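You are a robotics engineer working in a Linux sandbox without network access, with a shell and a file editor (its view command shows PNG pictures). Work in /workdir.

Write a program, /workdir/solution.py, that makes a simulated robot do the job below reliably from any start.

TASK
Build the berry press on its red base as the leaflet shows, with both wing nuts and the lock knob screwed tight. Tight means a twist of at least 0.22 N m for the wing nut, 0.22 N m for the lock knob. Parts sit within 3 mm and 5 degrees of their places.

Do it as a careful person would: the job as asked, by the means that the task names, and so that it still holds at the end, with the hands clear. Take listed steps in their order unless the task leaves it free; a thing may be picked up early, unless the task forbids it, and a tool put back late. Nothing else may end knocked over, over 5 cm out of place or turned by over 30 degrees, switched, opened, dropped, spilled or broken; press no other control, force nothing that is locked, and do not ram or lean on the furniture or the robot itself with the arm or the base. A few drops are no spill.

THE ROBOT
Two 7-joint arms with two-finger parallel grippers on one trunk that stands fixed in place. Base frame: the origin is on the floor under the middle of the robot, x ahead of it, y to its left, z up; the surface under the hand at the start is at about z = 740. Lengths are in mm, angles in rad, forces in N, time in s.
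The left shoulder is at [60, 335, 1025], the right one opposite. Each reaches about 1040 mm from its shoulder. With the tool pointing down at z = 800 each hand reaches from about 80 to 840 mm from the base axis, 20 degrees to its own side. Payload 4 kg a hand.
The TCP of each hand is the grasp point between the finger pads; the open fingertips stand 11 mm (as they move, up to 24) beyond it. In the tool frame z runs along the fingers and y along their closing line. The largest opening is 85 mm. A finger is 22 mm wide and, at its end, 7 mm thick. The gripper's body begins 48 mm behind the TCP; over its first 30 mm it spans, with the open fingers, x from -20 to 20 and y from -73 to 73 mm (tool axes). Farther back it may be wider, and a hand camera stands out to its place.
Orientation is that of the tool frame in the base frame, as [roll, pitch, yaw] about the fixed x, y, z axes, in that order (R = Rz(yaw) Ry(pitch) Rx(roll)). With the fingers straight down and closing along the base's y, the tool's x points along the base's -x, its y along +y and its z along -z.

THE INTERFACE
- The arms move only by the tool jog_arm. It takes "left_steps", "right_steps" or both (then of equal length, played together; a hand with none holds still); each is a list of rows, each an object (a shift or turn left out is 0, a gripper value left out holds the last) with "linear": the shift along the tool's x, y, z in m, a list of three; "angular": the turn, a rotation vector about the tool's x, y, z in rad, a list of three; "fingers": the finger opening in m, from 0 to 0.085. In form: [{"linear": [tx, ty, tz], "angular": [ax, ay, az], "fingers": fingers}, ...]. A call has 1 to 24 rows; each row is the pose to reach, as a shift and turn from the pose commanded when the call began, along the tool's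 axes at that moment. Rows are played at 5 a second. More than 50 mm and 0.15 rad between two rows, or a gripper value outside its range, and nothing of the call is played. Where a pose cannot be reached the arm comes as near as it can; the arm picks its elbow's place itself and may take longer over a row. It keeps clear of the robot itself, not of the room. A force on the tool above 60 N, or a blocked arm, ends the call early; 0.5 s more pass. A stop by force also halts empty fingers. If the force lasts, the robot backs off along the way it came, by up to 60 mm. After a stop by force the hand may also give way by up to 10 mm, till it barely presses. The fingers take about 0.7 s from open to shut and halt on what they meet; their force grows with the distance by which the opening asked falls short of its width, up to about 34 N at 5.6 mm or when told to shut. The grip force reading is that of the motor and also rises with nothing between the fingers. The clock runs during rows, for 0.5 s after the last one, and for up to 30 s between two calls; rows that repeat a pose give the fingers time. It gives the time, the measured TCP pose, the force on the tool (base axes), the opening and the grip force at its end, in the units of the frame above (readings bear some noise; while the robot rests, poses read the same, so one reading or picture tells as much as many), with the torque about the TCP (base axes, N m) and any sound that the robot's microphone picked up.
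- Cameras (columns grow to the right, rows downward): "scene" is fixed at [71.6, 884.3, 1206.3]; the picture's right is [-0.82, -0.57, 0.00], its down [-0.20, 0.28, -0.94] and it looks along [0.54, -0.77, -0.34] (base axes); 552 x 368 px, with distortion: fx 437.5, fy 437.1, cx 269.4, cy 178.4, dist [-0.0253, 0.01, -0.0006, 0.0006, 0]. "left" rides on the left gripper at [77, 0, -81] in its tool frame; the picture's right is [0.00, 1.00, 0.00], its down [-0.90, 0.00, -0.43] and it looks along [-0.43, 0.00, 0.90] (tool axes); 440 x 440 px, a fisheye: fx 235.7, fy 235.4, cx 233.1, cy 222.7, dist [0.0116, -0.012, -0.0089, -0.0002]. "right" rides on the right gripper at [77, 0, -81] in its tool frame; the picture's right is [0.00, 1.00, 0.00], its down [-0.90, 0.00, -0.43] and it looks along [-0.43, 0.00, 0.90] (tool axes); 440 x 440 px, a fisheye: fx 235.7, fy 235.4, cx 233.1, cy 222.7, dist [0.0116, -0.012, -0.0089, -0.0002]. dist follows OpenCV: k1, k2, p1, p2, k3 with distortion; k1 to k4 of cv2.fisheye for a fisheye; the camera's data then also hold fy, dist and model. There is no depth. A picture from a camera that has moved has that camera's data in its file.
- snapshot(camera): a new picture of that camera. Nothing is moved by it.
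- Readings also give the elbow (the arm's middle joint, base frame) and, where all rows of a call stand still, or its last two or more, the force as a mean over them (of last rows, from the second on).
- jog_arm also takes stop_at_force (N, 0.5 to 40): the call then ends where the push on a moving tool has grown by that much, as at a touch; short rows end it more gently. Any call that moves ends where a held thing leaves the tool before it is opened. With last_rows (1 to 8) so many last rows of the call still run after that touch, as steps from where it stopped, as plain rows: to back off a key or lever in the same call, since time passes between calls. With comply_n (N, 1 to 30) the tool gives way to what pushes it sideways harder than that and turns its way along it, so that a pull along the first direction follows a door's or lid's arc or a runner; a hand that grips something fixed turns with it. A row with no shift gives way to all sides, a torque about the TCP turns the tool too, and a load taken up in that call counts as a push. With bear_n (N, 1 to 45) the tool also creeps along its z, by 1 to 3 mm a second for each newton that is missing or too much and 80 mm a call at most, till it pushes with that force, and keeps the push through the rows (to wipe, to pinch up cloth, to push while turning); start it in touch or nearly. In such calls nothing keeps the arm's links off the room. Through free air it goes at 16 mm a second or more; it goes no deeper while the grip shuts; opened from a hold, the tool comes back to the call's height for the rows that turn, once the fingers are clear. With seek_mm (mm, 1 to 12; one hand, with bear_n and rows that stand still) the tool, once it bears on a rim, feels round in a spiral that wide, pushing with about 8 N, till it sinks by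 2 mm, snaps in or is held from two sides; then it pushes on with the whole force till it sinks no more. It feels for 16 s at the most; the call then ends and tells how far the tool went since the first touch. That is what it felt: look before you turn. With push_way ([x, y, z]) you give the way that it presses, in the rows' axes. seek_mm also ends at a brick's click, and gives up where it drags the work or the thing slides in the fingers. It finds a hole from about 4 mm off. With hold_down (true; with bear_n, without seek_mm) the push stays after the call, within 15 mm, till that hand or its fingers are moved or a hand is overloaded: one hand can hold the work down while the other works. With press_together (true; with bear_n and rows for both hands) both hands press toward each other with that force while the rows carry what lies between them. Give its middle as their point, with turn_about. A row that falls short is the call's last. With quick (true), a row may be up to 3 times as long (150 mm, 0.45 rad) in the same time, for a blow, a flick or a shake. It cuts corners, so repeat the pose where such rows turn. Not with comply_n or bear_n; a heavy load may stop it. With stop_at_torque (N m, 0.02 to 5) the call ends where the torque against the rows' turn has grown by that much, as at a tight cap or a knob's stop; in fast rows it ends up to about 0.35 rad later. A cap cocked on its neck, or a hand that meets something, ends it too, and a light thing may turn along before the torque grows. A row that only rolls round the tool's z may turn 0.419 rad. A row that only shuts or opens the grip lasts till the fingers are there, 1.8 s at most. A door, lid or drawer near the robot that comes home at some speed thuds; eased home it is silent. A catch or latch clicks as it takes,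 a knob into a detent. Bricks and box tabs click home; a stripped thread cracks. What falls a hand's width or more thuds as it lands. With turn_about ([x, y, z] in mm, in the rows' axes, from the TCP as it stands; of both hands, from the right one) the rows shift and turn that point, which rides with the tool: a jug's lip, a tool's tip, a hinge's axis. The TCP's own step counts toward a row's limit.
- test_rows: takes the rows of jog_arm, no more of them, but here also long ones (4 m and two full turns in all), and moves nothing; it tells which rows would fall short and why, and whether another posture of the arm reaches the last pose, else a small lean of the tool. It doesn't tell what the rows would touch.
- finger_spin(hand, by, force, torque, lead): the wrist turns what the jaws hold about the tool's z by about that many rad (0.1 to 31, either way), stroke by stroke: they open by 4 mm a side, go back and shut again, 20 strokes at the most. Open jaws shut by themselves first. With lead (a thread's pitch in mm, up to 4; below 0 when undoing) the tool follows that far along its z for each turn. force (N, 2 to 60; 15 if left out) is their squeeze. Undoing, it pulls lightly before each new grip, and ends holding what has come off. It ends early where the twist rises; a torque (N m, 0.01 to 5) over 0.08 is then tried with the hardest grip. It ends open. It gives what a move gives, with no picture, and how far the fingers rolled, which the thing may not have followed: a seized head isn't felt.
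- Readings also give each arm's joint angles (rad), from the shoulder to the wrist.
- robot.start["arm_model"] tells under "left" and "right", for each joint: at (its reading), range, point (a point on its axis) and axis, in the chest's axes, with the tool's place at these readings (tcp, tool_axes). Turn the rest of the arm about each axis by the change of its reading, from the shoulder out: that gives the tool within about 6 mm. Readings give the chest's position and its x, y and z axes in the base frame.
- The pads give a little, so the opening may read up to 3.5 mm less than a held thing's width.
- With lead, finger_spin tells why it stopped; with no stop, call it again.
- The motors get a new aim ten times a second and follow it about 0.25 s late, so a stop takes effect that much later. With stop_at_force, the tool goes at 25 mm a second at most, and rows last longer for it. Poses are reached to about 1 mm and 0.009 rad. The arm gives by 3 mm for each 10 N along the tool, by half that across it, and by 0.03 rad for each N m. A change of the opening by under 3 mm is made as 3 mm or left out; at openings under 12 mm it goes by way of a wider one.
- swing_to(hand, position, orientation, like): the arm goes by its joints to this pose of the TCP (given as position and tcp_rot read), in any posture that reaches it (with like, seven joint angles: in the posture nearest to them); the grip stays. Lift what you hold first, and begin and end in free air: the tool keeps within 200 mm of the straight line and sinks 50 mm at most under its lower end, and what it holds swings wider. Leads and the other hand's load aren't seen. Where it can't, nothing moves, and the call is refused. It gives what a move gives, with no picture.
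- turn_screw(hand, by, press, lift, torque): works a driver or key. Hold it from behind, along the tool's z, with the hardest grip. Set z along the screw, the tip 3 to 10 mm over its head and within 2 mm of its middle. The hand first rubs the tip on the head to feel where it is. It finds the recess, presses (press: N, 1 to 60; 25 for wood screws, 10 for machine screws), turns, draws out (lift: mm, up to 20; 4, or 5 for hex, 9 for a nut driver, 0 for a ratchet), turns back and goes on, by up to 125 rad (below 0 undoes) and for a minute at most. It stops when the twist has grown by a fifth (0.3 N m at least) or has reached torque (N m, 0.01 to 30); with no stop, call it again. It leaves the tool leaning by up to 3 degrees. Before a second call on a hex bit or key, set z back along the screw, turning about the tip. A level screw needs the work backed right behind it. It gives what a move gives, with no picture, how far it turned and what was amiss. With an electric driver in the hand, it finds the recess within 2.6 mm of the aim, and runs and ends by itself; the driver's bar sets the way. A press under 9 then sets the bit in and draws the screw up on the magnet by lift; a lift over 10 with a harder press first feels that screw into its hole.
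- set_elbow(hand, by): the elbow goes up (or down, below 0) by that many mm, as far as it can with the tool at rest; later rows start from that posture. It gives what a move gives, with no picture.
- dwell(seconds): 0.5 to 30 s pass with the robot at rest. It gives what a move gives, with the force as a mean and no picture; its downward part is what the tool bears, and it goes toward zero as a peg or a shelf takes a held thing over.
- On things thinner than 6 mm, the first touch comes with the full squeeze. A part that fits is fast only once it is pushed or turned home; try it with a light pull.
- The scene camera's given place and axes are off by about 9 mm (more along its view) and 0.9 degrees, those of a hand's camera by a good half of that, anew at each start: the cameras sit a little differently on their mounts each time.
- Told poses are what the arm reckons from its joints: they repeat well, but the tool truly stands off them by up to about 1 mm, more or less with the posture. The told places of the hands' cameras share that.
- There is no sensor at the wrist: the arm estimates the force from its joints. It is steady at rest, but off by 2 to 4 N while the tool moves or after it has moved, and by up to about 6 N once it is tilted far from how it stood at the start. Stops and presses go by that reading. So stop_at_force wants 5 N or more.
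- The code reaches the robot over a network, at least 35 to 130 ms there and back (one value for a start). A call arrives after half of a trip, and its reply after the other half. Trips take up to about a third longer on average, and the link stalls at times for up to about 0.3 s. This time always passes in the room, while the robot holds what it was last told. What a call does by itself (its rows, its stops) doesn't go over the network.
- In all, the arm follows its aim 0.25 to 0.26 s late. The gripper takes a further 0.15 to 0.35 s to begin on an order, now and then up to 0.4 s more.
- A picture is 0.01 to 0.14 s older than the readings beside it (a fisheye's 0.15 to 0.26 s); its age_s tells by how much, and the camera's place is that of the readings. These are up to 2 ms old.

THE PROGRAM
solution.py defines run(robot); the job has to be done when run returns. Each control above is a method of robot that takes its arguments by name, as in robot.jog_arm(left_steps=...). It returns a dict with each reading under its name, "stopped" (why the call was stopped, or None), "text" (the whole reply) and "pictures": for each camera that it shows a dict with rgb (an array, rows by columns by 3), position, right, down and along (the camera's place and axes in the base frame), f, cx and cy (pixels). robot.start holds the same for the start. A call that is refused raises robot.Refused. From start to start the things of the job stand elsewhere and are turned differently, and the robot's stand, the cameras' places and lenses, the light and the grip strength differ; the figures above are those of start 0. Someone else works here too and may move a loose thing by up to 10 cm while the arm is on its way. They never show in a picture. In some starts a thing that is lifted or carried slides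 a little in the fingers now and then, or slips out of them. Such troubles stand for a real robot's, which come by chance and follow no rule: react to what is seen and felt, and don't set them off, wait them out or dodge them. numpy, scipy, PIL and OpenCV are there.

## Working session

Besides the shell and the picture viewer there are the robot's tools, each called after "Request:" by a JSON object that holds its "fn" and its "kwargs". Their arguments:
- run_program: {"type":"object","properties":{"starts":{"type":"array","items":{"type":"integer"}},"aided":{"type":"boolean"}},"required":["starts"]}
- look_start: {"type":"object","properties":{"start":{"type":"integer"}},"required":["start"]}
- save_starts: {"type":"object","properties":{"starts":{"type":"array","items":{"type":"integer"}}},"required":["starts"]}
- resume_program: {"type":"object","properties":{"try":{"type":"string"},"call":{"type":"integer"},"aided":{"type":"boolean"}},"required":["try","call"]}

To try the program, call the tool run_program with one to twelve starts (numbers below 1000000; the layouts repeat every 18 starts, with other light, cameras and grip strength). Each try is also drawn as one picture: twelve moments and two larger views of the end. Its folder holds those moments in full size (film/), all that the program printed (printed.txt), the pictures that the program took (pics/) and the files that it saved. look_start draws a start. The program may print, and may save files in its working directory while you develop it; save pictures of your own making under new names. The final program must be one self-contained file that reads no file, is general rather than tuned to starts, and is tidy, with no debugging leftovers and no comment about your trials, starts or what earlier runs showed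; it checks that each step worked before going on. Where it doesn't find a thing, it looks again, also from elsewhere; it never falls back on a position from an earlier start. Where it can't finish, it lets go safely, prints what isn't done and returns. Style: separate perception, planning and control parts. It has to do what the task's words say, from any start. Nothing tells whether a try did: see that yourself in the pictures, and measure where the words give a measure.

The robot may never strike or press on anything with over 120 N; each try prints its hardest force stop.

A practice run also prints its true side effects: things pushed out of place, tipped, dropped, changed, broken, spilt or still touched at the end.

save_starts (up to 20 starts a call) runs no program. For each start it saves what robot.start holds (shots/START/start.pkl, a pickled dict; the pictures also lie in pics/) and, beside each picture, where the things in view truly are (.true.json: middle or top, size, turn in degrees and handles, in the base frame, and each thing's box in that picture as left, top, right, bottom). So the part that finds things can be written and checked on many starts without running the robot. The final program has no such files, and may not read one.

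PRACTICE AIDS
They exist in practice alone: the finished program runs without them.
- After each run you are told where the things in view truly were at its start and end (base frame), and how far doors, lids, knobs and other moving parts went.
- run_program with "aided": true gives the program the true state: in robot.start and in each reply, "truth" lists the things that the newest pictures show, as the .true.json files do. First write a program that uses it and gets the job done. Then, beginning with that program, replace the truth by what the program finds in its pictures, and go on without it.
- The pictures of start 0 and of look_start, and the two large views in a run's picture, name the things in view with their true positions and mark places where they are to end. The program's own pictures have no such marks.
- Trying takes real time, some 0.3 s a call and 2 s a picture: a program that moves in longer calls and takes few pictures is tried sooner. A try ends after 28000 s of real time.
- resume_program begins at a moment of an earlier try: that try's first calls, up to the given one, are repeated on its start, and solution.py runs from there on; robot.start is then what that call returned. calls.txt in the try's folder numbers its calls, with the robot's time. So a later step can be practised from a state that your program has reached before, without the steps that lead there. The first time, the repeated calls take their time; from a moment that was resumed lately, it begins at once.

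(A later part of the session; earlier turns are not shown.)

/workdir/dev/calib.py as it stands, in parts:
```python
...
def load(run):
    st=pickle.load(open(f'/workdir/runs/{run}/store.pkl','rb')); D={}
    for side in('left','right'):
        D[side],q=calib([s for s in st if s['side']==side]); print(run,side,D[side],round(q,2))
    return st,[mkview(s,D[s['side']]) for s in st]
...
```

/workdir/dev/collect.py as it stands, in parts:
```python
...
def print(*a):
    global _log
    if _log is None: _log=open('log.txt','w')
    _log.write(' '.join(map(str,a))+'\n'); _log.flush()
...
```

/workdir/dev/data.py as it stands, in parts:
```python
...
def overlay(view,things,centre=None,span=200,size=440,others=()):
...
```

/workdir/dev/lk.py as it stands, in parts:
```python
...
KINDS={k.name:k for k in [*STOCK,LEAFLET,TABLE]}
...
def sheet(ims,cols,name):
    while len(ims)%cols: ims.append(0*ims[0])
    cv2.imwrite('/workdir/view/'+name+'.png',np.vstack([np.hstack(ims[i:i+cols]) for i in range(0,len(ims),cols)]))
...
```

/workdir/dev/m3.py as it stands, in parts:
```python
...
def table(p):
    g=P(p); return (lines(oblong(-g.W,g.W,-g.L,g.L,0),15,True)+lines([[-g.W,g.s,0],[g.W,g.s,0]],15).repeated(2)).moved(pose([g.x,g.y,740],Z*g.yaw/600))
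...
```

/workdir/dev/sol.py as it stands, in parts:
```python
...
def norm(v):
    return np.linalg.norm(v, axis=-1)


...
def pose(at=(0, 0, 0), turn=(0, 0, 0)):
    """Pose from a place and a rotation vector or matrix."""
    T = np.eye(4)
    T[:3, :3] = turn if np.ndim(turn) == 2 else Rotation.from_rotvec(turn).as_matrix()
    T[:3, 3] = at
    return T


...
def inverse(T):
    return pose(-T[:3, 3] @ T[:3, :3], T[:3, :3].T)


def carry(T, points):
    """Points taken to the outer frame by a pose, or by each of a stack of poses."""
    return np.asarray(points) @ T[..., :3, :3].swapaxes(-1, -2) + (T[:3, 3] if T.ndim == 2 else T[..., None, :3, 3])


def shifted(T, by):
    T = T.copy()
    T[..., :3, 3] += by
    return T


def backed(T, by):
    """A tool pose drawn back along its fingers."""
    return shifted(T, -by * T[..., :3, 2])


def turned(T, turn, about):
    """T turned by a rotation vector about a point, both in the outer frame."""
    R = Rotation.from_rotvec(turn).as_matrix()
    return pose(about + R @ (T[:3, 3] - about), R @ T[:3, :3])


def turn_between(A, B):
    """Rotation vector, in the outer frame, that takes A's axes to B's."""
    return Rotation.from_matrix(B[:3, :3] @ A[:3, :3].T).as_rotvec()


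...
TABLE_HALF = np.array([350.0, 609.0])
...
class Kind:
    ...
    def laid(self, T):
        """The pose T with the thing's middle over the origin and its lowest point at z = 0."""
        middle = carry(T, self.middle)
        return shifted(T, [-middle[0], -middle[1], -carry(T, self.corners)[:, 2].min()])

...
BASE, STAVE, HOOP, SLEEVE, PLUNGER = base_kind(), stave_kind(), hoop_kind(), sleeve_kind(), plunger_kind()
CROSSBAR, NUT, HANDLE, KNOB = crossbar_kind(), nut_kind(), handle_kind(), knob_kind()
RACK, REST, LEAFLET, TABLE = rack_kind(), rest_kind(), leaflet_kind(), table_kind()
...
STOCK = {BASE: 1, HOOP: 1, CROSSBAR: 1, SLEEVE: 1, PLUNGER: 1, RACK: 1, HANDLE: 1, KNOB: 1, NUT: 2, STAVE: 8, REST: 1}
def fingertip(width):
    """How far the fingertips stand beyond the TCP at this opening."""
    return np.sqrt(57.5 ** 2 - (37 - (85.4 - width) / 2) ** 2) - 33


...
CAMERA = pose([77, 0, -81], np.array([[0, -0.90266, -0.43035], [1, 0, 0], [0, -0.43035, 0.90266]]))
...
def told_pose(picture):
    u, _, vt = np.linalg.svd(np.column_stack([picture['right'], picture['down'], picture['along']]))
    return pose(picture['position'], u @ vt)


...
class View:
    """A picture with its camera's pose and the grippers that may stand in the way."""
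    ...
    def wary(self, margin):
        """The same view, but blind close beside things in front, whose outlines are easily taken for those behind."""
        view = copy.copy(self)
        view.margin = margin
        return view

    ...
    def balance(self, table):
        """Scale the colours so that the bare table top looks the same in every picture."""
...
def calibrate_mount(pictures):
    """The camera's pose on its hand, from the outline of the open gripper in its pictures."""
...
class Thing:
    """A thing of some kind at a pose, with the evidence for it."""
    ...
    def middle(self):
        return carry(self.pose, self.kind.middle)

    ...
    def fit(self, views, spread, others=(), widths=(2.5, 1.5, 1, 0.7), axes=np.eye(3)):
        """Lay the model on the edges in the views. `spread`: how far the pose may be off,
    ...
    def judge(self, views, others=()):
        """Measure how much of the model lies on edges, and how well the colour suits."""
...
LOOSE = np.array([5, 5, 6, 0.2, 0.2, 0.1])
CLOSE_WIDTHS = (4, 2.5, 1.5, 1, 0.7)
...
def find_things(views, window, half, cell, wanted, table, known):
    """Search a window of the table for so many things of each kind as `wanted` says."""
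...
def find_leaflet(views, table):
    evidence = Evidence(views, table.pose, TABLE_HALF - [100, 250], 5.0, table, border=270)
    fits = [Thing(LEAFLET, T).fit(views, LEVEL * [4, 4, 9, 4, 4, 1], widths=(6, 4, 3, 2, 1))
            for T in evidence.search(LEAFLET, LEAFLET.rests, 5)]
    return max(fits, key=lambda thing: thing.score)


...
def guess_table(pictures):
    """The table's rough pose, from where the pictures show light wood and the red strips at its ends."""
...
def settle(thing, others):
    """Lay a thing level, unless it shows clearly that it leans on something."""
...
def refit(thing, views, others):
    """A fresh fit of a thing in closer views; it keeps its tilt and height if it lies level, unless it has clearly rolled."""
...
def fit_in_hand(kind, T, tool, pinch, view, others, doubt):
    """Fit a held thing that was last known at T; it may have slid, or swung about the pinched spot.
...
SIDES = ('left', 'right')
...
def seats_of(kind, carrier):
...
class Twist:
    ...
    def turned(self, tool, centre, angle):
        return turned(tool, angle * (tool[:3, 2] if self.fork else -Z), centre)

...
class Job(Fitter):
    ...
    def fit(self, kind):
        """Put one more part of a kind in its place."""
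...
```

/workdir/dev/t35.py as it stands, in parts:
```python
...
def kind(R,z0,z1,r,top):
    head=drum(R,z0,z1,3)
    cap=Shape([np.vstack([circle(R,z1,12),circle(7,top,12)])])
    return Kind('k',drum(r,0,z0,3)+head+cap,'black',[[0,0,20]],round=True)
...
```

```bash
cd /workdir && sed -n 400,780p src/d_planning.py
```

```text
        cost = grasps.costs[grasp] / 2 + np.array(costs)[place] + np.arccos(np.clip(-tool[:, 2, 2], -1, 1)) ** 2
        ways = Ways(place=place, grasp=grasp, body=body, tool=tool, cost=cost,
                    width=grasps.widths[grasp], opening=grasps.openings[grasp])
        return self.free(ways[(tool[:, 2, 2] < 0.1) & (low.min(1) > TABLE_Z)], *demands, **more)

    def free(self, ways, rise, arms, skip=(), slide=np.zeros(3), margin=1.0):
        """Those ways that an arm reaches and in which the hand touches nothing, be it open and drawing back,
        or shut, sliding and rising; cheapest first."""
        found = []
        for arm in arms:
            posture, strain = self.reachable(arm, ways.tool, [backed(ways.tool, STAND_OFF), shifted(ways.tool, slide + rise * Z)])
            found.append(dict(ways.__dict__, arm=np.full(len(ways), arm), posture=posture,
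                              cost=ways.cost + strain + 0.3 * arm.parked))
        ways = Ways(**{name: np.concatenate([part[name] for part in found]) for name in found[0]}).cheapest_first()
        moves = [(0, Z * 0), (None, Z * 0), (25, Z * 0), (50, Z * 0), (STAND_OFF, Z * 0), (None, slide + Z * 18), (None, slide + Z * 40)]
        moves += [(None, slide * share) for share in (0.5, 1) if slide.any()]
        for back, shift in moves:
            if len(ways):
                tools = shifted(backed(ways.tool, back or 0), shift)
                gap = self.hand_gap(tools, ways.width if back is None else ways.opening, skip)
                ways.cost = ways.cost + np.where(gap > (2.5 if back else margin), 0.7 * ramp(gap, 6, 1) ** 2, np.inf)
                ways = ways.cheapest_first()
        return ways

    def way_out(self, thing):
        """The shortest level slide (often none) after which a thing can be lifted, or None. Nothing gets under the rest."""
        rests = [other for other in self.things if other.kind is REST]
        skin = carry(thing.pose, thing.kind.skin)
        sunk = min(self.gap(skin[None] + Z * 3, 0.0, [thing])[0], 0)
        slides = [heading(angle) * far for far in (20, 40, 65, 95, 130) for angle in np.arange(16) * np.pi / 8]
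        for slide in [np.zeros(3)] + slides:
            shifts = np.vstack([np.linspace(0, 1, 7)[1:, None] * slide + Z * 3, slide + Z * np.array([[8], [14], [22], [32], [45], [60]])])
            gaps = self.gap(skin + shifts[:, None], 0.0, [thing] if slide.any() else [thing, *rests])
            if gaps.min() > max(sunk, -2) - 1.5 and (not slide.any() or gaps[6:].min() > 3):
                return slide
        return None

    def spots(self, kind, near, drops=(0,)):
        """Free places on the table, or a little over it, where a thing can be let go for a new grasp; their costs,
        and the rise from there."""
        grid = carry(self.table.pose, lattice(np.arange(-300, 200, 25), np.arange(-500, 501, 25), [0]))
        free = np.min([thing.gap(grid + Z * z, 0.0, 250) for thing in self.things for z in (4, 45)], axis=0)
        edge = carry(inverse(self.table.pose), grid)[:, 0] + TABLE_HALF[0]
        extent = max(norm(kind.corners[:, :2]).max(), 0.7 * kind.radius)
        far = np.min([norm((grid - arm.chain.shoulder)[:, :2]) for arm in self.arms], axis=0)
        costs = 2 * ramp(free - extent, 100, 15) + 2 * ramp(far, 540, 740) + 2 * ramp(far, 420, 300) \
            + ramp(edge - extent, 70, 20) + norm(grid - near) / 500
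        costs[(free < extent + 15) | (edge < extent + 20)] = np.inf
        places, prices = [], []
        for _ in range(7):
            spot, cost = grid[costs.argmin()], costs.min()
            costs[norm(grid - spot) < 110] = np.inf
            for rest, drop in itertools.product(kind.rests, drops):
                for yaw in np.arange(1 if kind.round and abs(rest[2, 2]) > 0.99 else 12) * np.pi / 6:
                    places.append(pose(spot + Z * drop, Z * yaw) @ rest)
                    prices.append(cost + 2.5 * min(np.arccos(rest[2, 2]), 2) ** 2 + 1.2 * drop ** 0.5)
        return np.array(places), np.array(prices), LIFT

    def best_pick(self, thing, places, costs, rise):
        """The best way to take a thing so that it can be put at one of the places, or None."""
        kind, slide, best = thing.kind, self.way_out(thing), None
        for shallower in (0, 2, 4) if slide is not None else ():
            if best and best.cost < min(costs) + 3 + shallower:
                break
            grasps = grasps_of(kind).drawn_back(shallower)
            picks = self.ways(kind, thing.pose[None], [norm(slide) / 20], grasps, LIFT, self.arms, [thing], slide)
            order = list(dict.fromkeys(picks.grasp))
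            for batch in (order[first:first + 16] for first in range(0, len(order), 16)):
                some = picks[np.isin(picks.grasp, batch)]
                if best and best.cost < some.cost[0] + min(costs) + 1:
                    break
                arms = [arm for arm in self.arms if arm in some.arm]
                puts = self.ways(kind, places, costs, grasps.only(batch), rise, arms, [thing], margin=2.5)
                match = (some.grasp[:, None] == np.array(batch)[puts.grasp]) & (some.arm[:, None] == puts.arm)
                some.cost = some.cost + np.where(match, puts.cost, np.inf).min(1, initial=np.inf)
                some = some.cheapest_first()
                if some and (not best or some.cost[0] < best.cost):
                    best = some[0]
                    best.thing, best.moves = thing, np.array([pose(3 * Z), pose(slide + 3 * Z)])
        return best

    def covered(self, thing, poses):
        """The share of a thing that would meet something if it were lifted from each of some poses."""
        skin = carry(poses, thing.kind.skin[::len(thing.kind.skin) // 50 + 1])
        return (self.gap(skin[:, :, None] + lattice([0], [0], [10, 21, 32, 43, 54]), 0.0, [thing], 5) < 4.5).mean(1)

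    def wriggle(self, thing, tool, width):
        """Small moves over the table that work a held thing free till it can be lifted; None if none are found."""
        skin, balls = carry(thing.pose, thing.kind.skin), gripper_balls(width)
        points, radii = np.vstack([skin, carry(tool, balls[:, :3])]), np.r_[np.zeros(len(skin)), balls[:, 3]]
        least = min(self.gap(points[None] + 3 * Z, radii, [thing])[0] - 0.5, 1.5)
        steps = [step for step in itertools.product((-1, 0, 1), repeat=4) if 0 < norm(step) < 1.5]
        trails = {(0, 0, 0, 0): [pose(3 * Z)]}
        front = list(trails)
        for _ in range(25):
            cells = []
            for cell, step in itertools.product(front, steps):
                x, y, z, spin = there = tuple(np.add(cell, step))
                if there not in trails and 0 <= z <= 3:
                    trails[there] = trails[cell] + [shifted(turned(np.eye(4), 0.09 * spin * Z, tool[:3, 3]), [7 * x, 7 * y, 3 + 5 * z])]
                    cells.append(there)
            moves = np.reshape([trails[cell][-1] for cell in cells], (-1, 4, 4))
            gaps = self.gap(carry(moves, points), radii, [thing], 5)
            free = np.nonzero(gaps > least)[0]
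            if not len(free):
                break
            covered = self.covered(thing, moves[free] @ thing.pose)
            order = np.argsort(covered + 0.1 * ramp(gaps[free], 5, 0))
            front = [cells[k] for k in free[order[:14]]]
            lift = shifted(np.array([moves[free[order[0]]] @ tool] * 3), lattice([0], [0], [20, 40, LIFT]))
            if covered[order[0]] == 0 and self.hand_gap(lift, width, [thing]).min() > 1:
                return np.array(trails[front[0]])
        return None

    def best_pull(self, thing):
        """The best way to take a thing that lies under others and has no straight way out, or None."""
        if not self.covered(thing, thing.pose[None])[0]:
            return None
        picks = self.ways(thing.kind, thing.pose[None], [0], grasps_of(thing.kind).drawn_back(1), LIFT, self.arms, [thing])
        for _ in range(4):
            if not picks or picks.cost[0] > HOPELESS:
                break
            pick = picks[0]
            pick.thing, pick.moves = thing, self.wriggle(thing, pick.tool, pick.width)
            if pick.moves is not None and pick.arm.chain.track(pick.posture, pick.moves @ pick.tool) is not None:
                return pick
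            picks = picks[norm(carry(picks.tool, [[0, 0, -100]])[:, 0] - carry(pick.tool, -100 * Z)) > 25]
        return None

    def grasp_costs(self, thing, poses, slide=np.zeros(3)):
        """What the easiest of a sample of grasps would cost with the thing at each of some poses; HOPELESS where none is free."""
        grasps = grasps_of(thing.kind).drawn_back(1.5)
        sample = np.random.RandomState(0).permutation(len(grasps.poses))[:480 // len(turns_of(thing.kind))]
        skins = carry(poses, thing.kind.skin) + slide
        lifts = np.min([self.gap(skins + Z * up, 0.0, [thing]) for up in (12, 25, 45)], axis=0) > 0
        costs = np.full(len(poses), HOPELESS)
        if lifts.any():
            ways = self.ways(thing.kind, poses[lifts], np.zeros(len(poses)), grasps.only(sample), LIFT, self.arms, [thing], slide)
            np.minimum.at(costs, np.nonzero(lifts)[0][ways.place], ways.cost)
        return costs

    def hemmed_in(self, thing, base):
        """Whether a part that lies near the base could not be taken once the parts before it are in."""
        if norm((thing.middle - base.pose[:3, 3])[:2]) > 250:
            return False
        later = copy.copy(self)
        earlier = [kind for kind in (STAVE, HOOP, CROSSBAR) if kind is STAVE or PARTS.index(kind) < PARTS.index(thing.kind)]
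        later.things = [other for other in self.things if other.kind not in PARTS]
        later.things += [Thing(kind, seat) for kind in earlier for seat in seats_of(kind, base)]
        slide = later.way_out(thing)
        return slide is None or later.grasp_costs(thing, thing.pose[None], slide)[0] == HOPELESS

    def inset(self, points):
        """How far points lie within the table's edges."""
        return (TABLE_HALF - abs(carry(inverse(self.table.pose), points)[..., :2])).min(-1)

    def awkward(self, thing, T):
        """How badly a thing would lie at this pose: far off, hemmed in, covered, near the table's edge, or where it was pushed from."""
        skin, middle = carry(T, thing.kind.skin[::4]), carry(T, thing.kind.middle)
        far = min(norm((middle - arm.chain.shoulder)[:2]) for arm in self.arms)
        edge = self.inset(skin).min()
        hemmed = sum(ramp(other.gap(skin, 0.0, 90).mean(), 90, 0) * min(other.kind.high[2] / 100, 1) for other in self.without(thing))
        again = sum(ramp(norm(middle - spot), 40, 10) for spot in self.shoved_from)
        return 4 * ramp(far, 600, 900) + 3 * hemmed + 8 * self.covered(thing, T[None])[0] + 4 * ramp(edge, 70, 10) + 2 * again

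    def shoves(self, thing):
        """Pushes along the table that meet nothing and keep off its edges: (price, contact, slide, fingers' opening, the thing's pose afterwards)."""
        skin, runs = carry(thing.pose, thing.kind.skin) - thing.middle, np.arange(10, 121, 10)
        sunk = min(self.gap(skin[None] + thing.middle + 3 * Z, 0.0, [thing])[0], 0)
        inset = min(self.inset(skin + thing.middle).min() - 1, 25)
        for way in circle(1, 0, 16):
            side = np.cross(Z, way)
            broad = np.ptp(skin @ side)
            for offset in (0, 0.33 * broad, -0.33 * broad)[:3 if broad > 60 and not (thing.kind.round and abs(thing.pose[2, 2]) > 0.9) else 1]:
                rears = [(skin @ way)[abs(skin @ side - offset - shift) < 7].min(initial=0) for shift in (-7, 7)]
                contact = thing.middle * [1, 1, 0] + side * offset + way * min(rears)
                poses = pushed(thing, contact, way, runs)
                skins = carry(poses, thing.kind.skin)
                free = (self.gap(skins + 3 * Z, 0.0, [thing]) > sunk - 1.5) & (self.inset(skins).min(1) > inset)
                ends = np.arange(np.cumprod(free).sum())[:0:-2]
                if len(ends):
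                    costs = ndimage.convolve1d(self.grasp_costs(thing, poses[ends]), [0.2, 0.6, 0.2])
                    prices = costs + [self.awkward(thing, T) for T in poses[ends]] + runs[ends] / 120 + np.ptp(rears) / 10
                    end = ends[prices.argmin()]
                    opening = 0 if offset or broad < 35 else 14 if broad < 80 else 40
                    yield prices.min(), contact, way * runs[end], opening, poses[end]

    def best_shove(self, thing):
        """The best way to push a thing along the table with the fingertips to where it is easier to take, or None."""
        best = None
        for price, contact, slide, opening, end in sorted(self.shoves(thing), key=lambda shove: shove[0]):
            if best and best.cost < price + 1:
                break
            slide = slide + 8 * unit(slide)
            ways = self.free(self.behind(thing, contact, unit(slide), opening), LIFT, self.arms, [thing], slide)
            if ways and (not best or ways.cost[0] / 2 + price < best.cost):
                best = ways[0]
                best.cost, best.thing, best.moves, best.end = best.cost / 2 + price, thing, pose(slide)[None], end
        return best

    def behind(self, thing, contact, way, opening):
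        """Ways to put the fingertips on the table just behind the spot at which a thing is to be pushed."""
        tools = np.array([aimed(Z * 0, out * np.sin(tilt) - Z * np.cos(tilt), out * flip) for out in circle(1, 0, 12)
                          for tilt in (0.01, 0.35, 0.6, 0.85) for flip in (1, -1)])
        balls, rows = gripper_balls(opening), []
        tools = backed(tools, fingertip(opening))
        tools = shifted(tools, Z * (TABLE_Z + 2.5 - (carry(tools, balls[:, :3])[..., 2] - balls[:, 3]).min(1))[:, None])
        left = np.ones(len(tools), bool)
        for gap in (13, 19, 26, 34):
            there = shifted(tools, contact - way * gap)
            points = np.concatenate([carry(backed(there, back), balls[:, :3]) for back in (0, 15)], 1)
            clear = thing.gap(points.reshape(-1, 3), np.tile(balls[:, 3], 2 * len(tools)), 5).reshape(len(tools), -1).min(1) > 3
            rows += [(T, gap / 30 + abs(T[:3, 1] @ way) * (opening > 0) + 1 + T[2, 2]) for T in there[clear & left]]
            left &= ~clear
        return Ways(tool=np.reshape([T for T, _ in rows], (-1, 4, 4)), cost=np.array([cost for _, cost in rows]),
                    width=np.full(len(rows), opening), opening=np.full(len(rows), opening))

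    def best_twist(self, thing, centre, twist):
        """The most upright way to have the fingers round a nut or knob in which the hand can go through its strokes.
        The tool's axis passes through the centre."""
        rows = [(aimed(centre, out * np.sin(tilt) - Z * np.cos(tilt), out) @ pose(Z * (depth - fingertip(twist.opening)), Z * roll),
                 8 * tilt + (twist.depths[0] - depth) / 4)
                for out in circle(1, 0, 16) for tilt in np.radians(np.arange(0, 31, 3)) for roll in twist.rolls for depth in twist.depths]
        tools, costs = map(np.array, zip(*rows))
        widths = np.full(len(rows), twist.opening)
        ways = self.free(Ways(tool=tools, cost=costs, width=widths, opening=widths), 10, self.arms, [thing])
        ways.cost = ways.cost + 0.5 * ways.posture[:, 6] ** 2
        ways = ways.cheapest_first()
        for way in (ways[k] for k in range(len(ways))):
            path = twist.rehearsal(way.tool, centre)
            if way.arm.chain.stretch(path).max() < LONGEST_REACH - 5 and self.hand_gap(path, twist.opening, [thing]).min() > 2:
                postures = way.arm.chain.track(way.posture, path)
                if postures is not None and way.arm.chain.slack(postures) > 0.25:
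                    return way
        return None

    def lack(self, arm, tools, height):
        """How far hand and load are short of a height over the table."""
        low = carry(tools, np.vstack([gripper_balls(85)[::7, :3], arm.load_points]))[..., 2].min(1)
        return np.maximum(TABLE_Z + height - low, 0)

    def hoisted(self, arm, tools, height):
        """The poses raised to a height, and drawn in where that is out of reach."""
        tools = shifted(tools, Z * self.lack(arm, tools, height)[:, None])
        wrist = backed(tools, WRIST_TO_TCP)[:, :3, 3] - arm.chain.shoulder
        over = norm(wrist[:, :2]) - np.sqrt(np.maximum(LONGEST_REACH ** 2 - wrist[:, 2] ** 2, 0))
        return shifted(tools, -unit(wrist * [1, 1, 0]) * np.maximum(over, 0)[:, None])

    def vias(self, arm, posture, height, fold, tuck):
        """Postures from the arm's own to another; between them it is tucked in by a share, and raised to a height."""
        vias = np.linspace(arm.posture, posture, 4)
        vias[:, 1:4] += tuck * (self.homes[arm][1][1:4] - vias[:, 1:4])
        for _ in range(2):
            tools = arm.chain.forward(vias)[0]
            angle = self.lack(arm, tools, height) / norm((tools[:, :3, 3] - arm.chain.shoulder)[:, :2])
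            vias = vias + np.outer(angle, [0, -1 - fold, 0, fold, 0, 0, 0])
        return np.vstack([arm.posture, np.clip(vias, arm.chain.low + 0.1, arm.chain.high - 0.1), posture])

    def risk(self, arm, path, width):
        """A price, in rows, for how near hand and load come to anything on a path."""
        tools = stepped([arm.pose, *path], STEP / 2, TURN / 2)
        tools = np.concatenate([[arm.pose], tools])
        gaps, beyond = self.hand_gap(tools, width, cap=30), 0
        if arm.load:
            load = carry(tools, arm.load_points)
            gaps = np.minimum(gaps, self.gap(load, 0.0, cap=30))
            beyond = (abs(carry(inverse(self.table.pose), load.mean(1))[:, :2]) > TABLE_HALF - 30).any(1).sum()
        needed = [min(gaps[end], 4) - 1.5 + 6 * ramp(norm((tools - tools[end])[:, :3, 3]), 30, 130) for end in (0, -1)]
        if (gaps < np.minimum(*needed)).any():
            return np.inf
        return 6 * (ramp(gaps, 30, 0) ** 2).sum() + beyond

    def arm_is_free(self, arm, postures, tools):
        gaps = self.arm_gap(arm, postures, tools)
        return gaps.min() > min(gaps[0] - 8, 0)

    def follows(self, arm, posture, tools):
        """The postures of the arm along a path, or None where it would fall short or strike something."""
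        postures = arm.chain.track(posture, np.array(tools))
        return postures if postures is not None and self.arm_is_free(arm, postures, np.array(tools)) else None

    def route(self, arm, goal, posture, onward, width):
        """A free way to the goal from which the arm can follow the onward poses; None if there is none.
        It is a path to jog or, where that ends in a poor posture, stops (pose, posture) to swing through."""
        chain, onward = arm.chain, stepped([goal, *onward], STEP, TURN) if len(onward) else []
        options, strains = (part[0] for part in chain.postures(goal[None]))
        posture = options[(norm(options - posture) + np.where(np.isfinite(strains), 0, 1)).argmin()]
        for _ in range(4):
            posture = chain.nearer(posture, goal, 0.7)[0]
        arc = chain.arc([arm.posture, posture], arm.pose, goal)[1]
        lines = [[arm.pose, *self.hoisted(arm, arc, height), goal] for height in TRAVEL_HEIGHTS]
        path, drift = self.best_jog(arm, lines + [[arm.pose, goal]] * int(norm(turn_between(arm.pose, goal)) < 1), posture, onward, width)
        if drift < 170:
            return path, []
        swings = [self.vias(arm, posture, height, fold, 0) for height in TRAVEL_HEIGHTS for fold in (0, 0.7)]
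        swings += [self.vias(arm, posture, height, 0.7, tuck) for height in TRAVEL_HEIGHTS[3::2] for tuck in (0.5, 1)]
        other, drift = self.best_jog(arm, [chain.arc(vias, arm.pose, goal)[1] for vias in swings], posture, onward, width)
        if drift < 170:
            return other, []
        jog = next(((path, []) for path in (path, other) if path is not None), None)
        if self.follows(arm, posture, [goal, *onward]) is not None:
            for batch in itertools.chain([swings], () if jog else self.detours(arm, posture)):
                prices = [self.swing_price(arm, vias, goal, width) for vias in batch]
                if np.isfinite(min(prices)):
                    vias = batch[np.argmin(prices)]
                    vias = vias[1:-1][(norm(np.diff(vias, axis=0)) > 0.05)[:-1]]
                    return [], [*zip(chain.forward(vias)[0], vias), (goal, posture)]
        return jog

    def swing_price(self, arm, vias, goal, width):
        postures, tools = arm.chain.arc(vias, arm.pose, goal)
        return len(tools) + self.risk(arm, tools, width) if self.arm_is_free(arm, postures, tools) else np.inf

    def detours(self, arm, posture):
        """Batches of ever wider ways round to a posture, each through two random postures that are well in the open."""
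        chain, random = arm.chain, np.random.RandomState(len(self.failures))
        for spread in (0.25, 0.4, 0.55, 0.7, 0.9):
            stops = []
            for shares in ((0, 0.4), (0.6, 1)):
                tries = arm.posture + random.uniform(*shares, (300, 1)) * (posture - arm.posture) + spread * random.randn(300, 7)
                tries = np.clip(tries, chain.low + 0.25, chain.high - 0.15)
                tools = chain.forward(tries)[0]
                room = np.minimum(self.arm_gap(arm, tries, tools), self.hand_gap(tools, 85, cap=60)) - self.lack(arm, tools, 150) / 3
                stops.append(tries[np.argsort(-room, kind='stable')[:50]])
            yield [np.array([arm.posture, *pair, posture]) for pair in zip(*stops)]

    def way_to_the_open(self, arm, width):
        """A path to jog toward the free air before the arm's shoulder, from where routes are easier; None if there is none."""
        down = turned(arm.pose, unit(np.cross(arm.pose[:3, 2], -Z)) * np.arccos(np.clip(-arm.pose[2, 2], -1, 1)), arm.pose[:3, 3])
        for share, righted in ((1, 1), (1, 0.5), (1, 0), (0.5, 0.5), (0.5, 0), (0.25, 0)):
            goal = shifted(blend(arm.pose, down, righted), share * (arm.chain.shoulder + [380, 0, 90] - arm.pose[:3, 3]))
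            lines = [[arm.pose, shifted(arm.pose, Z * up), goal] for up in (0, 80, 160)]
            path = self.best_jog(arm, lines, arm.posture, [], width)[0]
            if path is not None:
                return path
        return None

    def best_jog(self, arm, lines, posture, onward, width):
        """The cheapest of the lines that the arm can follow, and how far its elbow ends from where the posture has it."""
        paths = [stepped(line, STEP, TURN) for line in lines]
        prices = [len(path) + self.risk(arm, path, width) for path in paths]
        for k in np.argsort(prices)[:min(np.isfinite(prices).sum(), 3)]:
            postures = self.follows(arm, arm.posture, [arm.pose, *paths[k], *onward])
            if postures is not None:
                there, wanted = arm.chain.elbows(np.array([postures[len(paths[k])], posture]))
                cramped = arm.chain.slack(postures[len(paths[k]):]) < min(arm.chain.slack(posture) - 0.1, 0.15)
                return paths[k], norm(there - wanted) * (len(paths[k]) > 5) + 200 * cramped
        return None, np.inf

    def vantage(self, arms, eyes, aims, costs, width=85):
        """The best way to bring a hand's camera to one of the eyes, looking along its aim; or None."""
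        rolls = [heading(k * np.pi / 4 + 0.01) for k in range(8)]
        tools = np.array([aimed(eye, aim, roll) for eye, aim in zip(eyes, aims) for roll in rolls]) @ inverse(CAMERA)
        best = None
        for arm in arms:
            posture, strain = self.reachable(arm, tools)
            effort = 0.25 * abs(posture - arm.posture)[:, 4:].max(1) + arm.parked
            ways = Ways(tool=tools, posture=posture, eye=np.repeat(eyes, len(rolls), 0), arm=np.full(len(tools), arm),
                        cost=np.repeat(costs, len(rolls)) + strain + effort).cheapest_first()[:60]
            if len(ways):
                ways = ways[self.hand_gap(ways.tool, width, cap=20) > 15]
            if len(ways) and (best is None or ways.cost[0] < best.cost):
                best = ways[0]
        return best

    def overhead(self, arms, eye):
        """A way to look down from the eye, or a little outward if that is out of reach."""
        out = unit((eye - min((arm.chain.shoulder for arm in arms), key=lambda shoulder: norm(shoulder - eye))) * [1, 1, 0])
        slants = np.array([-0.1, 0.05, 0.2, 0.35, 0.5])
        return self.vantage(arms, [eye] * len(slants), out * slants[:, None] - Z, 4 * abs(slants))

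    def viewpoint(self, arms, target, distance, used, skip=(), width=85):
        """A way to look at a target from a side that differs from the eyes used so far."""
        sides = np.vstack([circle(np.sin(slant), np.cos(slant), 8, slant) for slant in (0.25, 0.6, 0.95)])
        eyes = target + distance * sides
        spots = target + circle(12, 3, 6)
        hidden = [np.mean([thing.hides(spots, eye) for thing in self.without(*skip)], axis=1).max() for eye in eyes]
        known = sum(6 * ramp(norm(sides - unit(eye - target)), 0.8, 0.3) for eye in used)
        return self.vantage(arms, eyes, -sides, 8 * np.array(hidden) + known, width)
```

```bash
cd /workdir/dev && sed -n 30,45p data.py && cat > rp.py <<'EOF'
"""offline replay of a clean run's pictures"""
from lk import *
import os,warnings; warnings.simplefilter('ignore'); cv2.setNumThreads(1)
class Run:
    def __init__(s,name):
        s.d=sorted(glob.glob(f'/workdir/runs/*{name}'))[-1]
        s.files=dict(sorted((int(f.split('/')[-1].split('_')[0]),f) for f in glob.glob(s.d+'/pics/*.json') if 'true' not in f and '/000_' not in f))
        c=s.d+'/replay.pkl'
        if not os.path.exists(c):
            ns=[]
            for n in s.files:
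                if s.pic(n)['position'][2]<1085 or len(ns)>=16: break
                ns.append(n)
            mounts={k:calibrate_mount([s.pic(n) for n in ns if s.side(n)==k]) if sum(s.side(n)==k for n in ns)>3 else CAMERA for k in SIDES}
            s.mounts=mounts; s.gain={k:np.ones(3) for k in SIDES}
            s.table=guess_table([dict(json.load(open(f)),rgb=cv2.imread(f[:-4]+'png')[...,::-1].copy()) for f in glob.glob(s.d+'/pics/000_*.json')])
            s.table.fit([s.view(n,85,True) for n in ns],[20,20,0.01,1e-4,1e-4,0.05],widths=(8,6,4,3,2,1))
            V=[s.view(n,85,True) for n in ns]
            gain={k:np.median([v.gain for v,n in zip(V,ns) if s.side(n)==k] or [np.ones(3)],axis=0) for k in SIDES}
            things=[find_leaflet(V,s.table)]
            things+=find_things(V,s.table.pose@pose([-70,0,0]),TABLE_HALF+[-45,25],3.0,dict(STOCK),s.table,things)
            for t in things: settle(t,[o for o in things if o is not t])
            pickle.dump((ns,mounts,gain,s.table.pose,[(t.kind.name,t.pose) for t in things]),open(c,'wb'))
        s.ns,s.mounts,s.gain,T,things=pickle.load(open(c,'rb')); s.table=Thing(TABLE,T); s.things=[Thing(KINDS[k],T) for k,T in things]
    def the(s,kind): return next(t for t in s.things if t.kind is kind)
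    def side(s,n): return 'left' if 'left' in s.files[n].split('/')[-1] else 'right'
    def pic(s,n):
        p=json.load(open(s.files[n])); p['rgb']=cv2.imread(s.files[n][:-4]+'png')[...,::-1].copy(); return p
    def tool(s,n): return told_pose(s.pic(n))@inverse(CAMERA)
    def view(s,n,width=85,balance=False):
        T=s.tool(n); v=View(s.pic(n),T@s.mounts[s.side(n)],[(round(width),T)]); v.gain=s.gain[s.side(n)]; v.n=n
        if balance: v.balance(s.table.pose)
        return v
if __name__=='__main__':
    for n in sys.argv[1:]:
        r=Run(n); print(n,r.ns,[(t.kind.name,t.middle.round()) for t in r.things])
EOF
(python3 rp.py 019_start4018 019_start4017 > /tmp/a.txt 2>&1 &  python3 rp.py 019_start4024 019_start4020 > /tmp/b.txt 2>&1; wait); cat /tmp/a.txt /tmp/b.txt | sed 's/array//g' | cut -c1-1200
```

```text
    for i,t in enumerate(things):
        P,_,_=t.lines_in(view,others)
        if len(P):
            for p in view.project(sol.carry(t.pose,P))@M[:,:2].T+M[:,2]: cv2.circle(im,tuple(int(a*16) for a in p),14,[(0,255,0),(255,0,0),(255,0,255),(255,255,0)][i%4],-1,cv2.LINE_AA,4)
    return im
def world(s):
    import sol
    table,L,F=pickle.load(open(f'/workdir/dev/cache_world{s}.pkl','rb')); K={k.name:k for k in sol.STOCK}; out=[sol.Thing(sol.LEAFLET,L)]
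    for n,T,sc in F: t=sol.Thing(K[n],T); t.support=sc; t.colour=t.shown=1; out.append(t)
    return table,out
019_start4018 [6, 10, 13, 17, 22, 26, 29, 33, 36, 40, 43, 48, 52, 55] [('leaflet', ([ 922., -139.,  864.])), ('hoop', ([502., 181., 752.])), ('rack', ([705., 189., 756.])), ('base', ([ 660., -105.,  849.])), ('wing nut', ([ 781., -359.,  749.])), ('crossbar', ([ 450., -269.,  793.])), ('lock knob', ([470., 298., 754.])), ('stave', ([697.,  75., 746.])), ('plunger', ([ 557., -484.,  804.])), ('stave', ([488., 402., 746.])), ('sleeve', ([ 643., -334.,  803.])), ('handle', ([ 554., -585.,  749.])), ('stave', ([833., 199., 746.])), ('stave', ([440.,  24., 746.])), ('stave', ([772., 361., 746.])), ('stave', ([657., 321., 746.])), ('stave', ([755.,  41., 746.])), ('wing nut', ([ 546., -355.,  749.])), ('rest', ([ 462., -396.,  753.])), ('stave', ([585., 388., 746.]))]
019_start4017 [7, 10, 14, 18, 23, 27, 30, 34, 37, 41, 44, 50, 53, 57] [('leaflet', ([918.,  33., 863.])), ('hoop', ([509., 199., 752.])), ('rack', ([707., 241., 756.])), ('lock knob', ([816., 400., 754.])), ('handle', ([ 582., -241.,  749.])), ('stave', ([851., 302., 746.])), ('crossbar', ([ 492., -312.,  799.])), ('wing nut', ([ 640., -313.,  749.])), ('stave', ([605., 463., 746.])), ('stave', ([492., 354., 746.])), ('stave', ([440.,  44., 746.])), ('base', ([614., -30., 849.])), ('sleeve', ([ 869., -279.,  803.])), ('plunger', ([ 719., -405.,  804.])), ('stave', ([755.,  47., 746.])), ('stave', ([487., -27., 746.])), ('wing nut', ([ 700., -236.,  749.])), ('stave', ([740., -47., 746.])), ('stave', ([661., 135., 751.]))]
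019_start4024 [8, 11, 15, 18, 22, 25, 29, 32, 36, 41, 44, 48, 51, 55, 58] [('leaflet', ([ 782., -676.,  866.])), ('hoop', ([ 578., -253.,  752.])), ('lock knob', ([ 739., -189.,  754.])), ('base', ([ 429., -514.,  849.])), ('rack', ([ 739., -400.,  756.])), ('crossbar', ([ 124., -778.,  755.])), ('wing nut', ([ 465., -810.,  749.])), ('rest', ([ 156., -661.,  753.])), ('sleeve', ([ 364., -716.,  803.])), ('stave', ([ 880., -241.,  798.])), ('plunger', ([ 383., -903.,  804.])), ('handle', ([ 562., -673.,  749.])), ('wing nut', ([ 193., -893.,  749.])), ('stave', ([ 907., -383.,  746.])), ('stave', ([ 466., -332.,  746.])), ('stave', ([ 646., -563.,  746.])), ('stave', ([ 605., -349.,  746.])), ('stave', ([680., -91., 746.])), ('stave', ([ 798., -505.,  749.])), ('stave', ([ 774., -272.,  751.]))]
019_start4020 [6, 10, 13, 17, 22, 25, 29, 32, 36, 40, 43, 48, 52, 55] [('leaflet', ([ 945., -112.,  863.])), ('rack', ([708., 189., 756.])), ('stave', ([854., 290., 746.])), ('stave', ([758., 341., 754.])), ('handle', ([ 592., -299.,  749.])), ('stave', ([625., 319., 798.])), ('lock knob', ([585., 277., 754.])), ('crossbar', ([ 459., -246.,  794.])), ('stave', ([556., 163., 764.])), ('wing nut', ([ 540., -492.,  749.])), ('wing nut', ([ 726., -499.,  749.])), ('hoop', ([523., 158., 752.])), ('base', ([665., -63., 849.])), ('stave', ([815., 178., 760.])), ('sleeve', ([ 721., -287.,  803.])), ('plunger', ([ 777., -412.,  804.])), ('stave', ([720., 371., 746.])), ('rest', ([ 475., -369.,  753.])), ('stave', ([545., 457., 746.])), ('stave', ([832., 159., 746.]))]
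```

```bash
cd /workdir/dev && cat > r1.py <<'EOF'
from rp import *
r=Run('019_start4018')
base=r.the(BASE); known=[r.the(LEAFLET),r.the(RACK),base]
ims=[]
for ns,c in (((1177,1180,1183),1187),((1192,1195,1198),1202),((1207,1210,1213),1217)):
    V=[r.view(n,85,True) for n in ns]
    F=find_things(V,pose([506,47,740]),np.array([150,150]),2.0,{KNOB:1},r.table,known)
    for t in F:
        print(ns,t.middle,t.pose[:3,2],'sup',round(t.support,2),round(t.colour,2),t.score); settle(t,known)
        v=r.view(c,43); f=refit(t,[v],known); print('  confirm',f.middle,f.pose[:3,2],f.support,f.colour,f.shown,f.score)
        ims+=[overlay(x,[t],t.middle,70,330) for x in V]+[overlay(v,[t,f],t.middle,70,330)]
V=[r.view(n,85,True) for n in (1177,1180,1183,1187,1192,1195,1198)]
best=[]
for tilt in (1.0,1.12,1.3,1.57):
  for yaw in np.arange(12)*np.pi/6:
    t=Thing(KNOB,pose([506,47,740],Z*yaw)@KNOB.laid(pose(turn=Y*tilt))).fit(V,LOOSE*[1,1,1,1,1,3],known,CLOSE_WIDTHS); best.append(t)
best.sort(key=lambda t:-t.score)
for t in best[:5]: print(t.middle,t.pose[:3,2],np.arccos(t.pose[2,2]),t.support,t.colour,carry(t.pose,KNOB.corners)[:,2].min())
ims+=[overlay(x,best[:1],t.middle,70,330) for x in V[:4]]
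sheet(ims,4,'a')
EOF
python3 r1.py
```

```text
(1177, 1180, 1183) [505.79  40.48 752.38] [-0.09  0.9   0.43] sup 0.46 0.91 0.42999062940720423
  confirm [505.6   39.64 752.94] [-0.01  0.9   0.44] 0.3363834672071741 0.6635347 1.0 0.25715650645091614
(1192, 1195, 1198) [505.42  40.22 752.67] [-0.09  0.9   0.43] sup 0.46 0.86 0.4154510668269712
  confirm [505.33  39.81 752.94] [0.03 0.9  0.44] 0.27610254732857104 0.8816343 1.0 0.25322579481351637
(1207, 1210, 1213) [503.2   38.77 753.39] [0.45 0.78 0.44] sup 0.49 0.7 0.389373806626895
  confirm [504.22  41.7  752.94] [0.47 0.77 0.44] 0.6246766951262978 0.852749 1.0 0.5602877180489391
[505.98  46.55 753.46] [-0.2  -0.87  0.46] 1.0974349411919455 0.6989859020949127 0.86498684 740.5470002962608
[505.99  46.57 753.45] [-0.2  -0.87  0.46] 1.0976413757823724 0.6996490179593278 0.8528102 740.5449135378867
[505.97  46.57 753.46] [-0.2  -0.87  0.46] 1.0960795907797136 0.6953215785758142 0.858395 740.5574101407393
[505.98  46.57 753.46] [-0.2  -0.87  0.45] 1.1005652936652723 0.6990057858824925 0.84168816 740.4383012715233
[505.97  46.54 753.46] [-0.2  -0.87  0.46] 1.0965024197538915 0.6991338673164554 0.83594066 740.3995952727515
```

View /workdir/view/a.png

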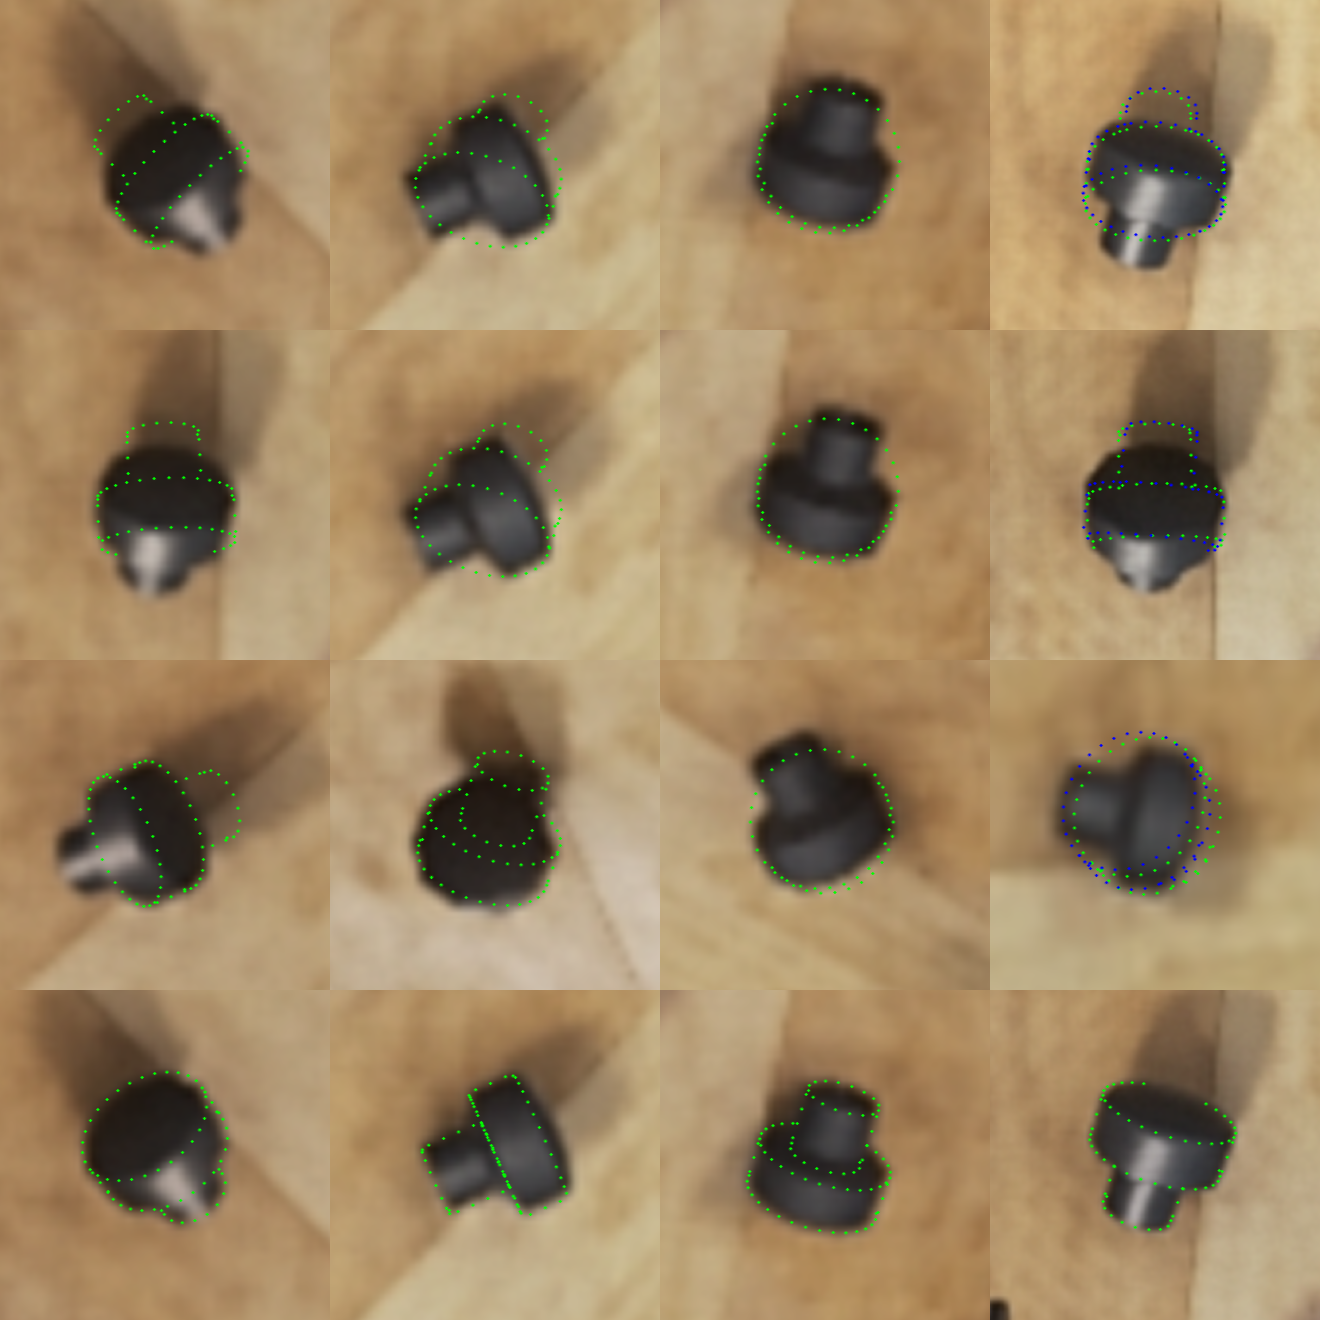

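```bash
cd /workdir/dev && cat > r2.py <<'EOF'
from rp import *
r=Run('019_start4024')
base=r.the(BASE); bar=r.the(CROSSBAR)
things=[r.the(LEAFLET),r.the(RACK),base,r.the(REST)]+[Thing(k,T) for k in (STAVE,HOOP,SLEEVE,PLUNGER) for T in seats_of(k,base)]
f=refit(bar,[r.view(523,38)],things); print(f.middle,f.pose[:3,:3].round(2).tolist(),f.score)
ims=[overlay(r.view(523,38),[f])]
print('tool523',r.tool(523).round(2).tolist())
tool=shifted(backed(r.tool(523),-75),f.middle-bar.middle)
tool=shifted(r.tool(532),-63*Z)
held=inverse(tool)@f.pose; print('held',held.round(2).tolist(), 'grasp',inverse(held).round(2).tolist())
for n in (532,535,540,543,548):
    v=r.view(n,26); T=r.tool(n); pinch=carry(T,Z*(fingertip(26)-7))
    t0=Thing(CROSSBAR,T@held).judge([v],things)
    t=fit_in_hand(CROSSBAR,T@held,T,pinch,v,things,1.2 if n==532 else .4)
    print(n,'tool',T[:3,3],T[:3,2],'prior',round(t0.support,2),'fit',round(t.support,2),round(t.shown,2),'turn',np.degrees(turn_between(t0.pose,t.pose))@T[:3,:3],'moved',(t.middle-t0.middle)@T[:3,:3],'origin',t.pose[:3,3],'z',t.pose[:3,2])
    # wide search
    R=[]
    for sw in np.arange(-1.6,1.61,.1):
        for roll in (-.3,0,.3):
            g=turned(turned(T@held,sw*T[:3,1],pinch),roll*(T@held)[:3,2],pinch)
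            R.append(Thing(CROSSBAR,g).fit([v.wary(6)],[3,.6,3,.03,.1,.03],things,CLOSE_WIDTHS,T[:3,:3]))
    R.sort(key=lambda t:-t.support)
    for b in R[:1]+[x for x in R if norm(turn_between(x.pose,R[0].pose))>.15][:2]: print('    wide',round(b.support,2),round(b.shown,2),'turn',np.degrees(turn_between(t0.pose,b.pose))@T[:3,:3],'slid',(carry(b.pose@inverse(t0.pose),pinch)-pinch)@T[:3,:3])
    ims.append(overlay(v,[t,R[0]]))
    if t.support>.3: held=inverse(T)@t.pose
print('seat',seats_of(CROSSBAR,base)[0][:3,3])
sheet(ims,3,'a')
EOF
python3 r2.py
```

```text
[ 124.77 -777.67  755.  ] [[0.89, -0.0, 0.46], [0.46, 0.0, -0.89], [0.0, 1.0, 0.0]] 0.6188326328996601
tool523 [[0.46, -0.89, -0.08, 133.72], [-0.87, -0.46, 0.15, -790.04], [-0.17, 0.0, -0.98, 847.71], [0.0, 0.0, 0.0, 1.0]]
held [[-0.0, -0.17, 0.99, -46.11], [-1.0, 0.0, -0.0, 0.94], [-0.0, -0.99, -0.17, 25.08], [0.0, 0.0, 0.0, 1.0]] grasp [[-0.0, -1.0, -0.0, 0.8], [-0.17, 0.0, -0.99, 16.76], [0.99, -0.0, -0.17, 49.75], [0.0, 0.0, 0.0, 1.0]]
532 tool [ 125.6  -777.52  834.76] [-0.08  0.15 -0.99] prior 0.14 fit 0.44 0.82 turn [ 0.27 35.88  0.43] moved [ 0.07 -0.46 -2.42] origin [ 107.23 -742.14  791.36] z [ 0.37 -0.72  0.59]
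    wide 0.51 0.88 turn [-0.27 48.15 -0.29] slid [-3.    0.43 -1.57]
    wide 0.44 0.82 turn [ 0.27 35.88  0.43] slid [ 0.86 -0.48 -0.97]
    wide 0.38 0.83 turn [ 0.05 31.6   0.23] slid [0.84 0.04 2.06]
535 tool [ 427.85 -515.4  1013.84] [ 0.48  0.53 -0.7 ] prior 0.22 fit 0.37 0.96 turn [-0.26 39.14  0.96] moved [-3.97 -1.15  5.44] origin [ 457.62 -480.91  961.86] z [-0.43 -0.49  0.76]
    wide 0.37 0.96 turn [-0.26 39.14  0.96] slid [-1.52 -1.16  6.51]
    wide 0.33 0.89 turn [ 11.87  11.34 -10.73] slid [ 3.13 -0.36  0.94]
    wide 0.33 0.88 turn [-0.24 52.33  1.82] slid [ 0.73 -0.12 -4.17]
540 tool [ 435.84 -505.53  984.23] [ 0.08  0.05 -1.  ] prior 0.25 fit 0.25 0.93 turn [-0.11  0.01  0.03] moved [-0.27  0.02  0.37] origin [ 436.39 -505.66  914.72] z [-0.01  0.01  1.  ]
    wide 0.37 0.79 turn [ -1.04 -47.34  -0.96] slid [-2.12 -0.12  0.88]
    wide 0.33 0.94 turn [ 0.24 17.6   0.21] slid [-1.79  0.34  4.4 ]
    wide 0.32 0.79 turn [  0.82 -60.75  -0.55] slid [ 1.37 -0.81  0.55]
543 tool [ 435.24 -505.31 1021.62] [ 0.08  0.05 -1.  ] prior 0.22 fit 0.38 0.88 turn [ -2.57 -35.79   2.55] moved [-3.34 -0.42 -0.91] origin [ 414.72 -529.72  962.48] z [0.36 0.46 0.81]
    wide 0.38 0.88 turn [ -2.57 -35.79   2.55] slid [-2.12 -0.43  0.26]
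    wide 0.37 0.79 turn [  1.01 -44.95  -0.33] slid [ 0.21 -0.07 -3.95]
    wide 0.37 0.81 turn [ -0.96 -47.06  -0.87] slid [-1.66 -0.25  0.27]
548 tool [ 441.44 -499.68  984.05] [-0.2  -0.21 -0.96] prior 0.27 fit 0.34 0.87 turn [ 0.11 -0.09 -0.33] moved [0.06 0.43 0.7 ] origin [ 406.24 -537.83  940.56] z [0.56 0.63 0.53]
    wide 0.38 0.87 turn [ 1.15  0.93 -1.62] slid [1.68 0.04 0.12]
    wide 0.37 0.86 turn [-0.32 23.85  1.08] slid [ 2.51 -0.13 -5.53]
    wide 0.36 0.89 turn [-0.04 16.24 -0.05] slid [ 2.48 -0.01 -3.26]
seat [ 436.26 -505.92  914.  ]
```

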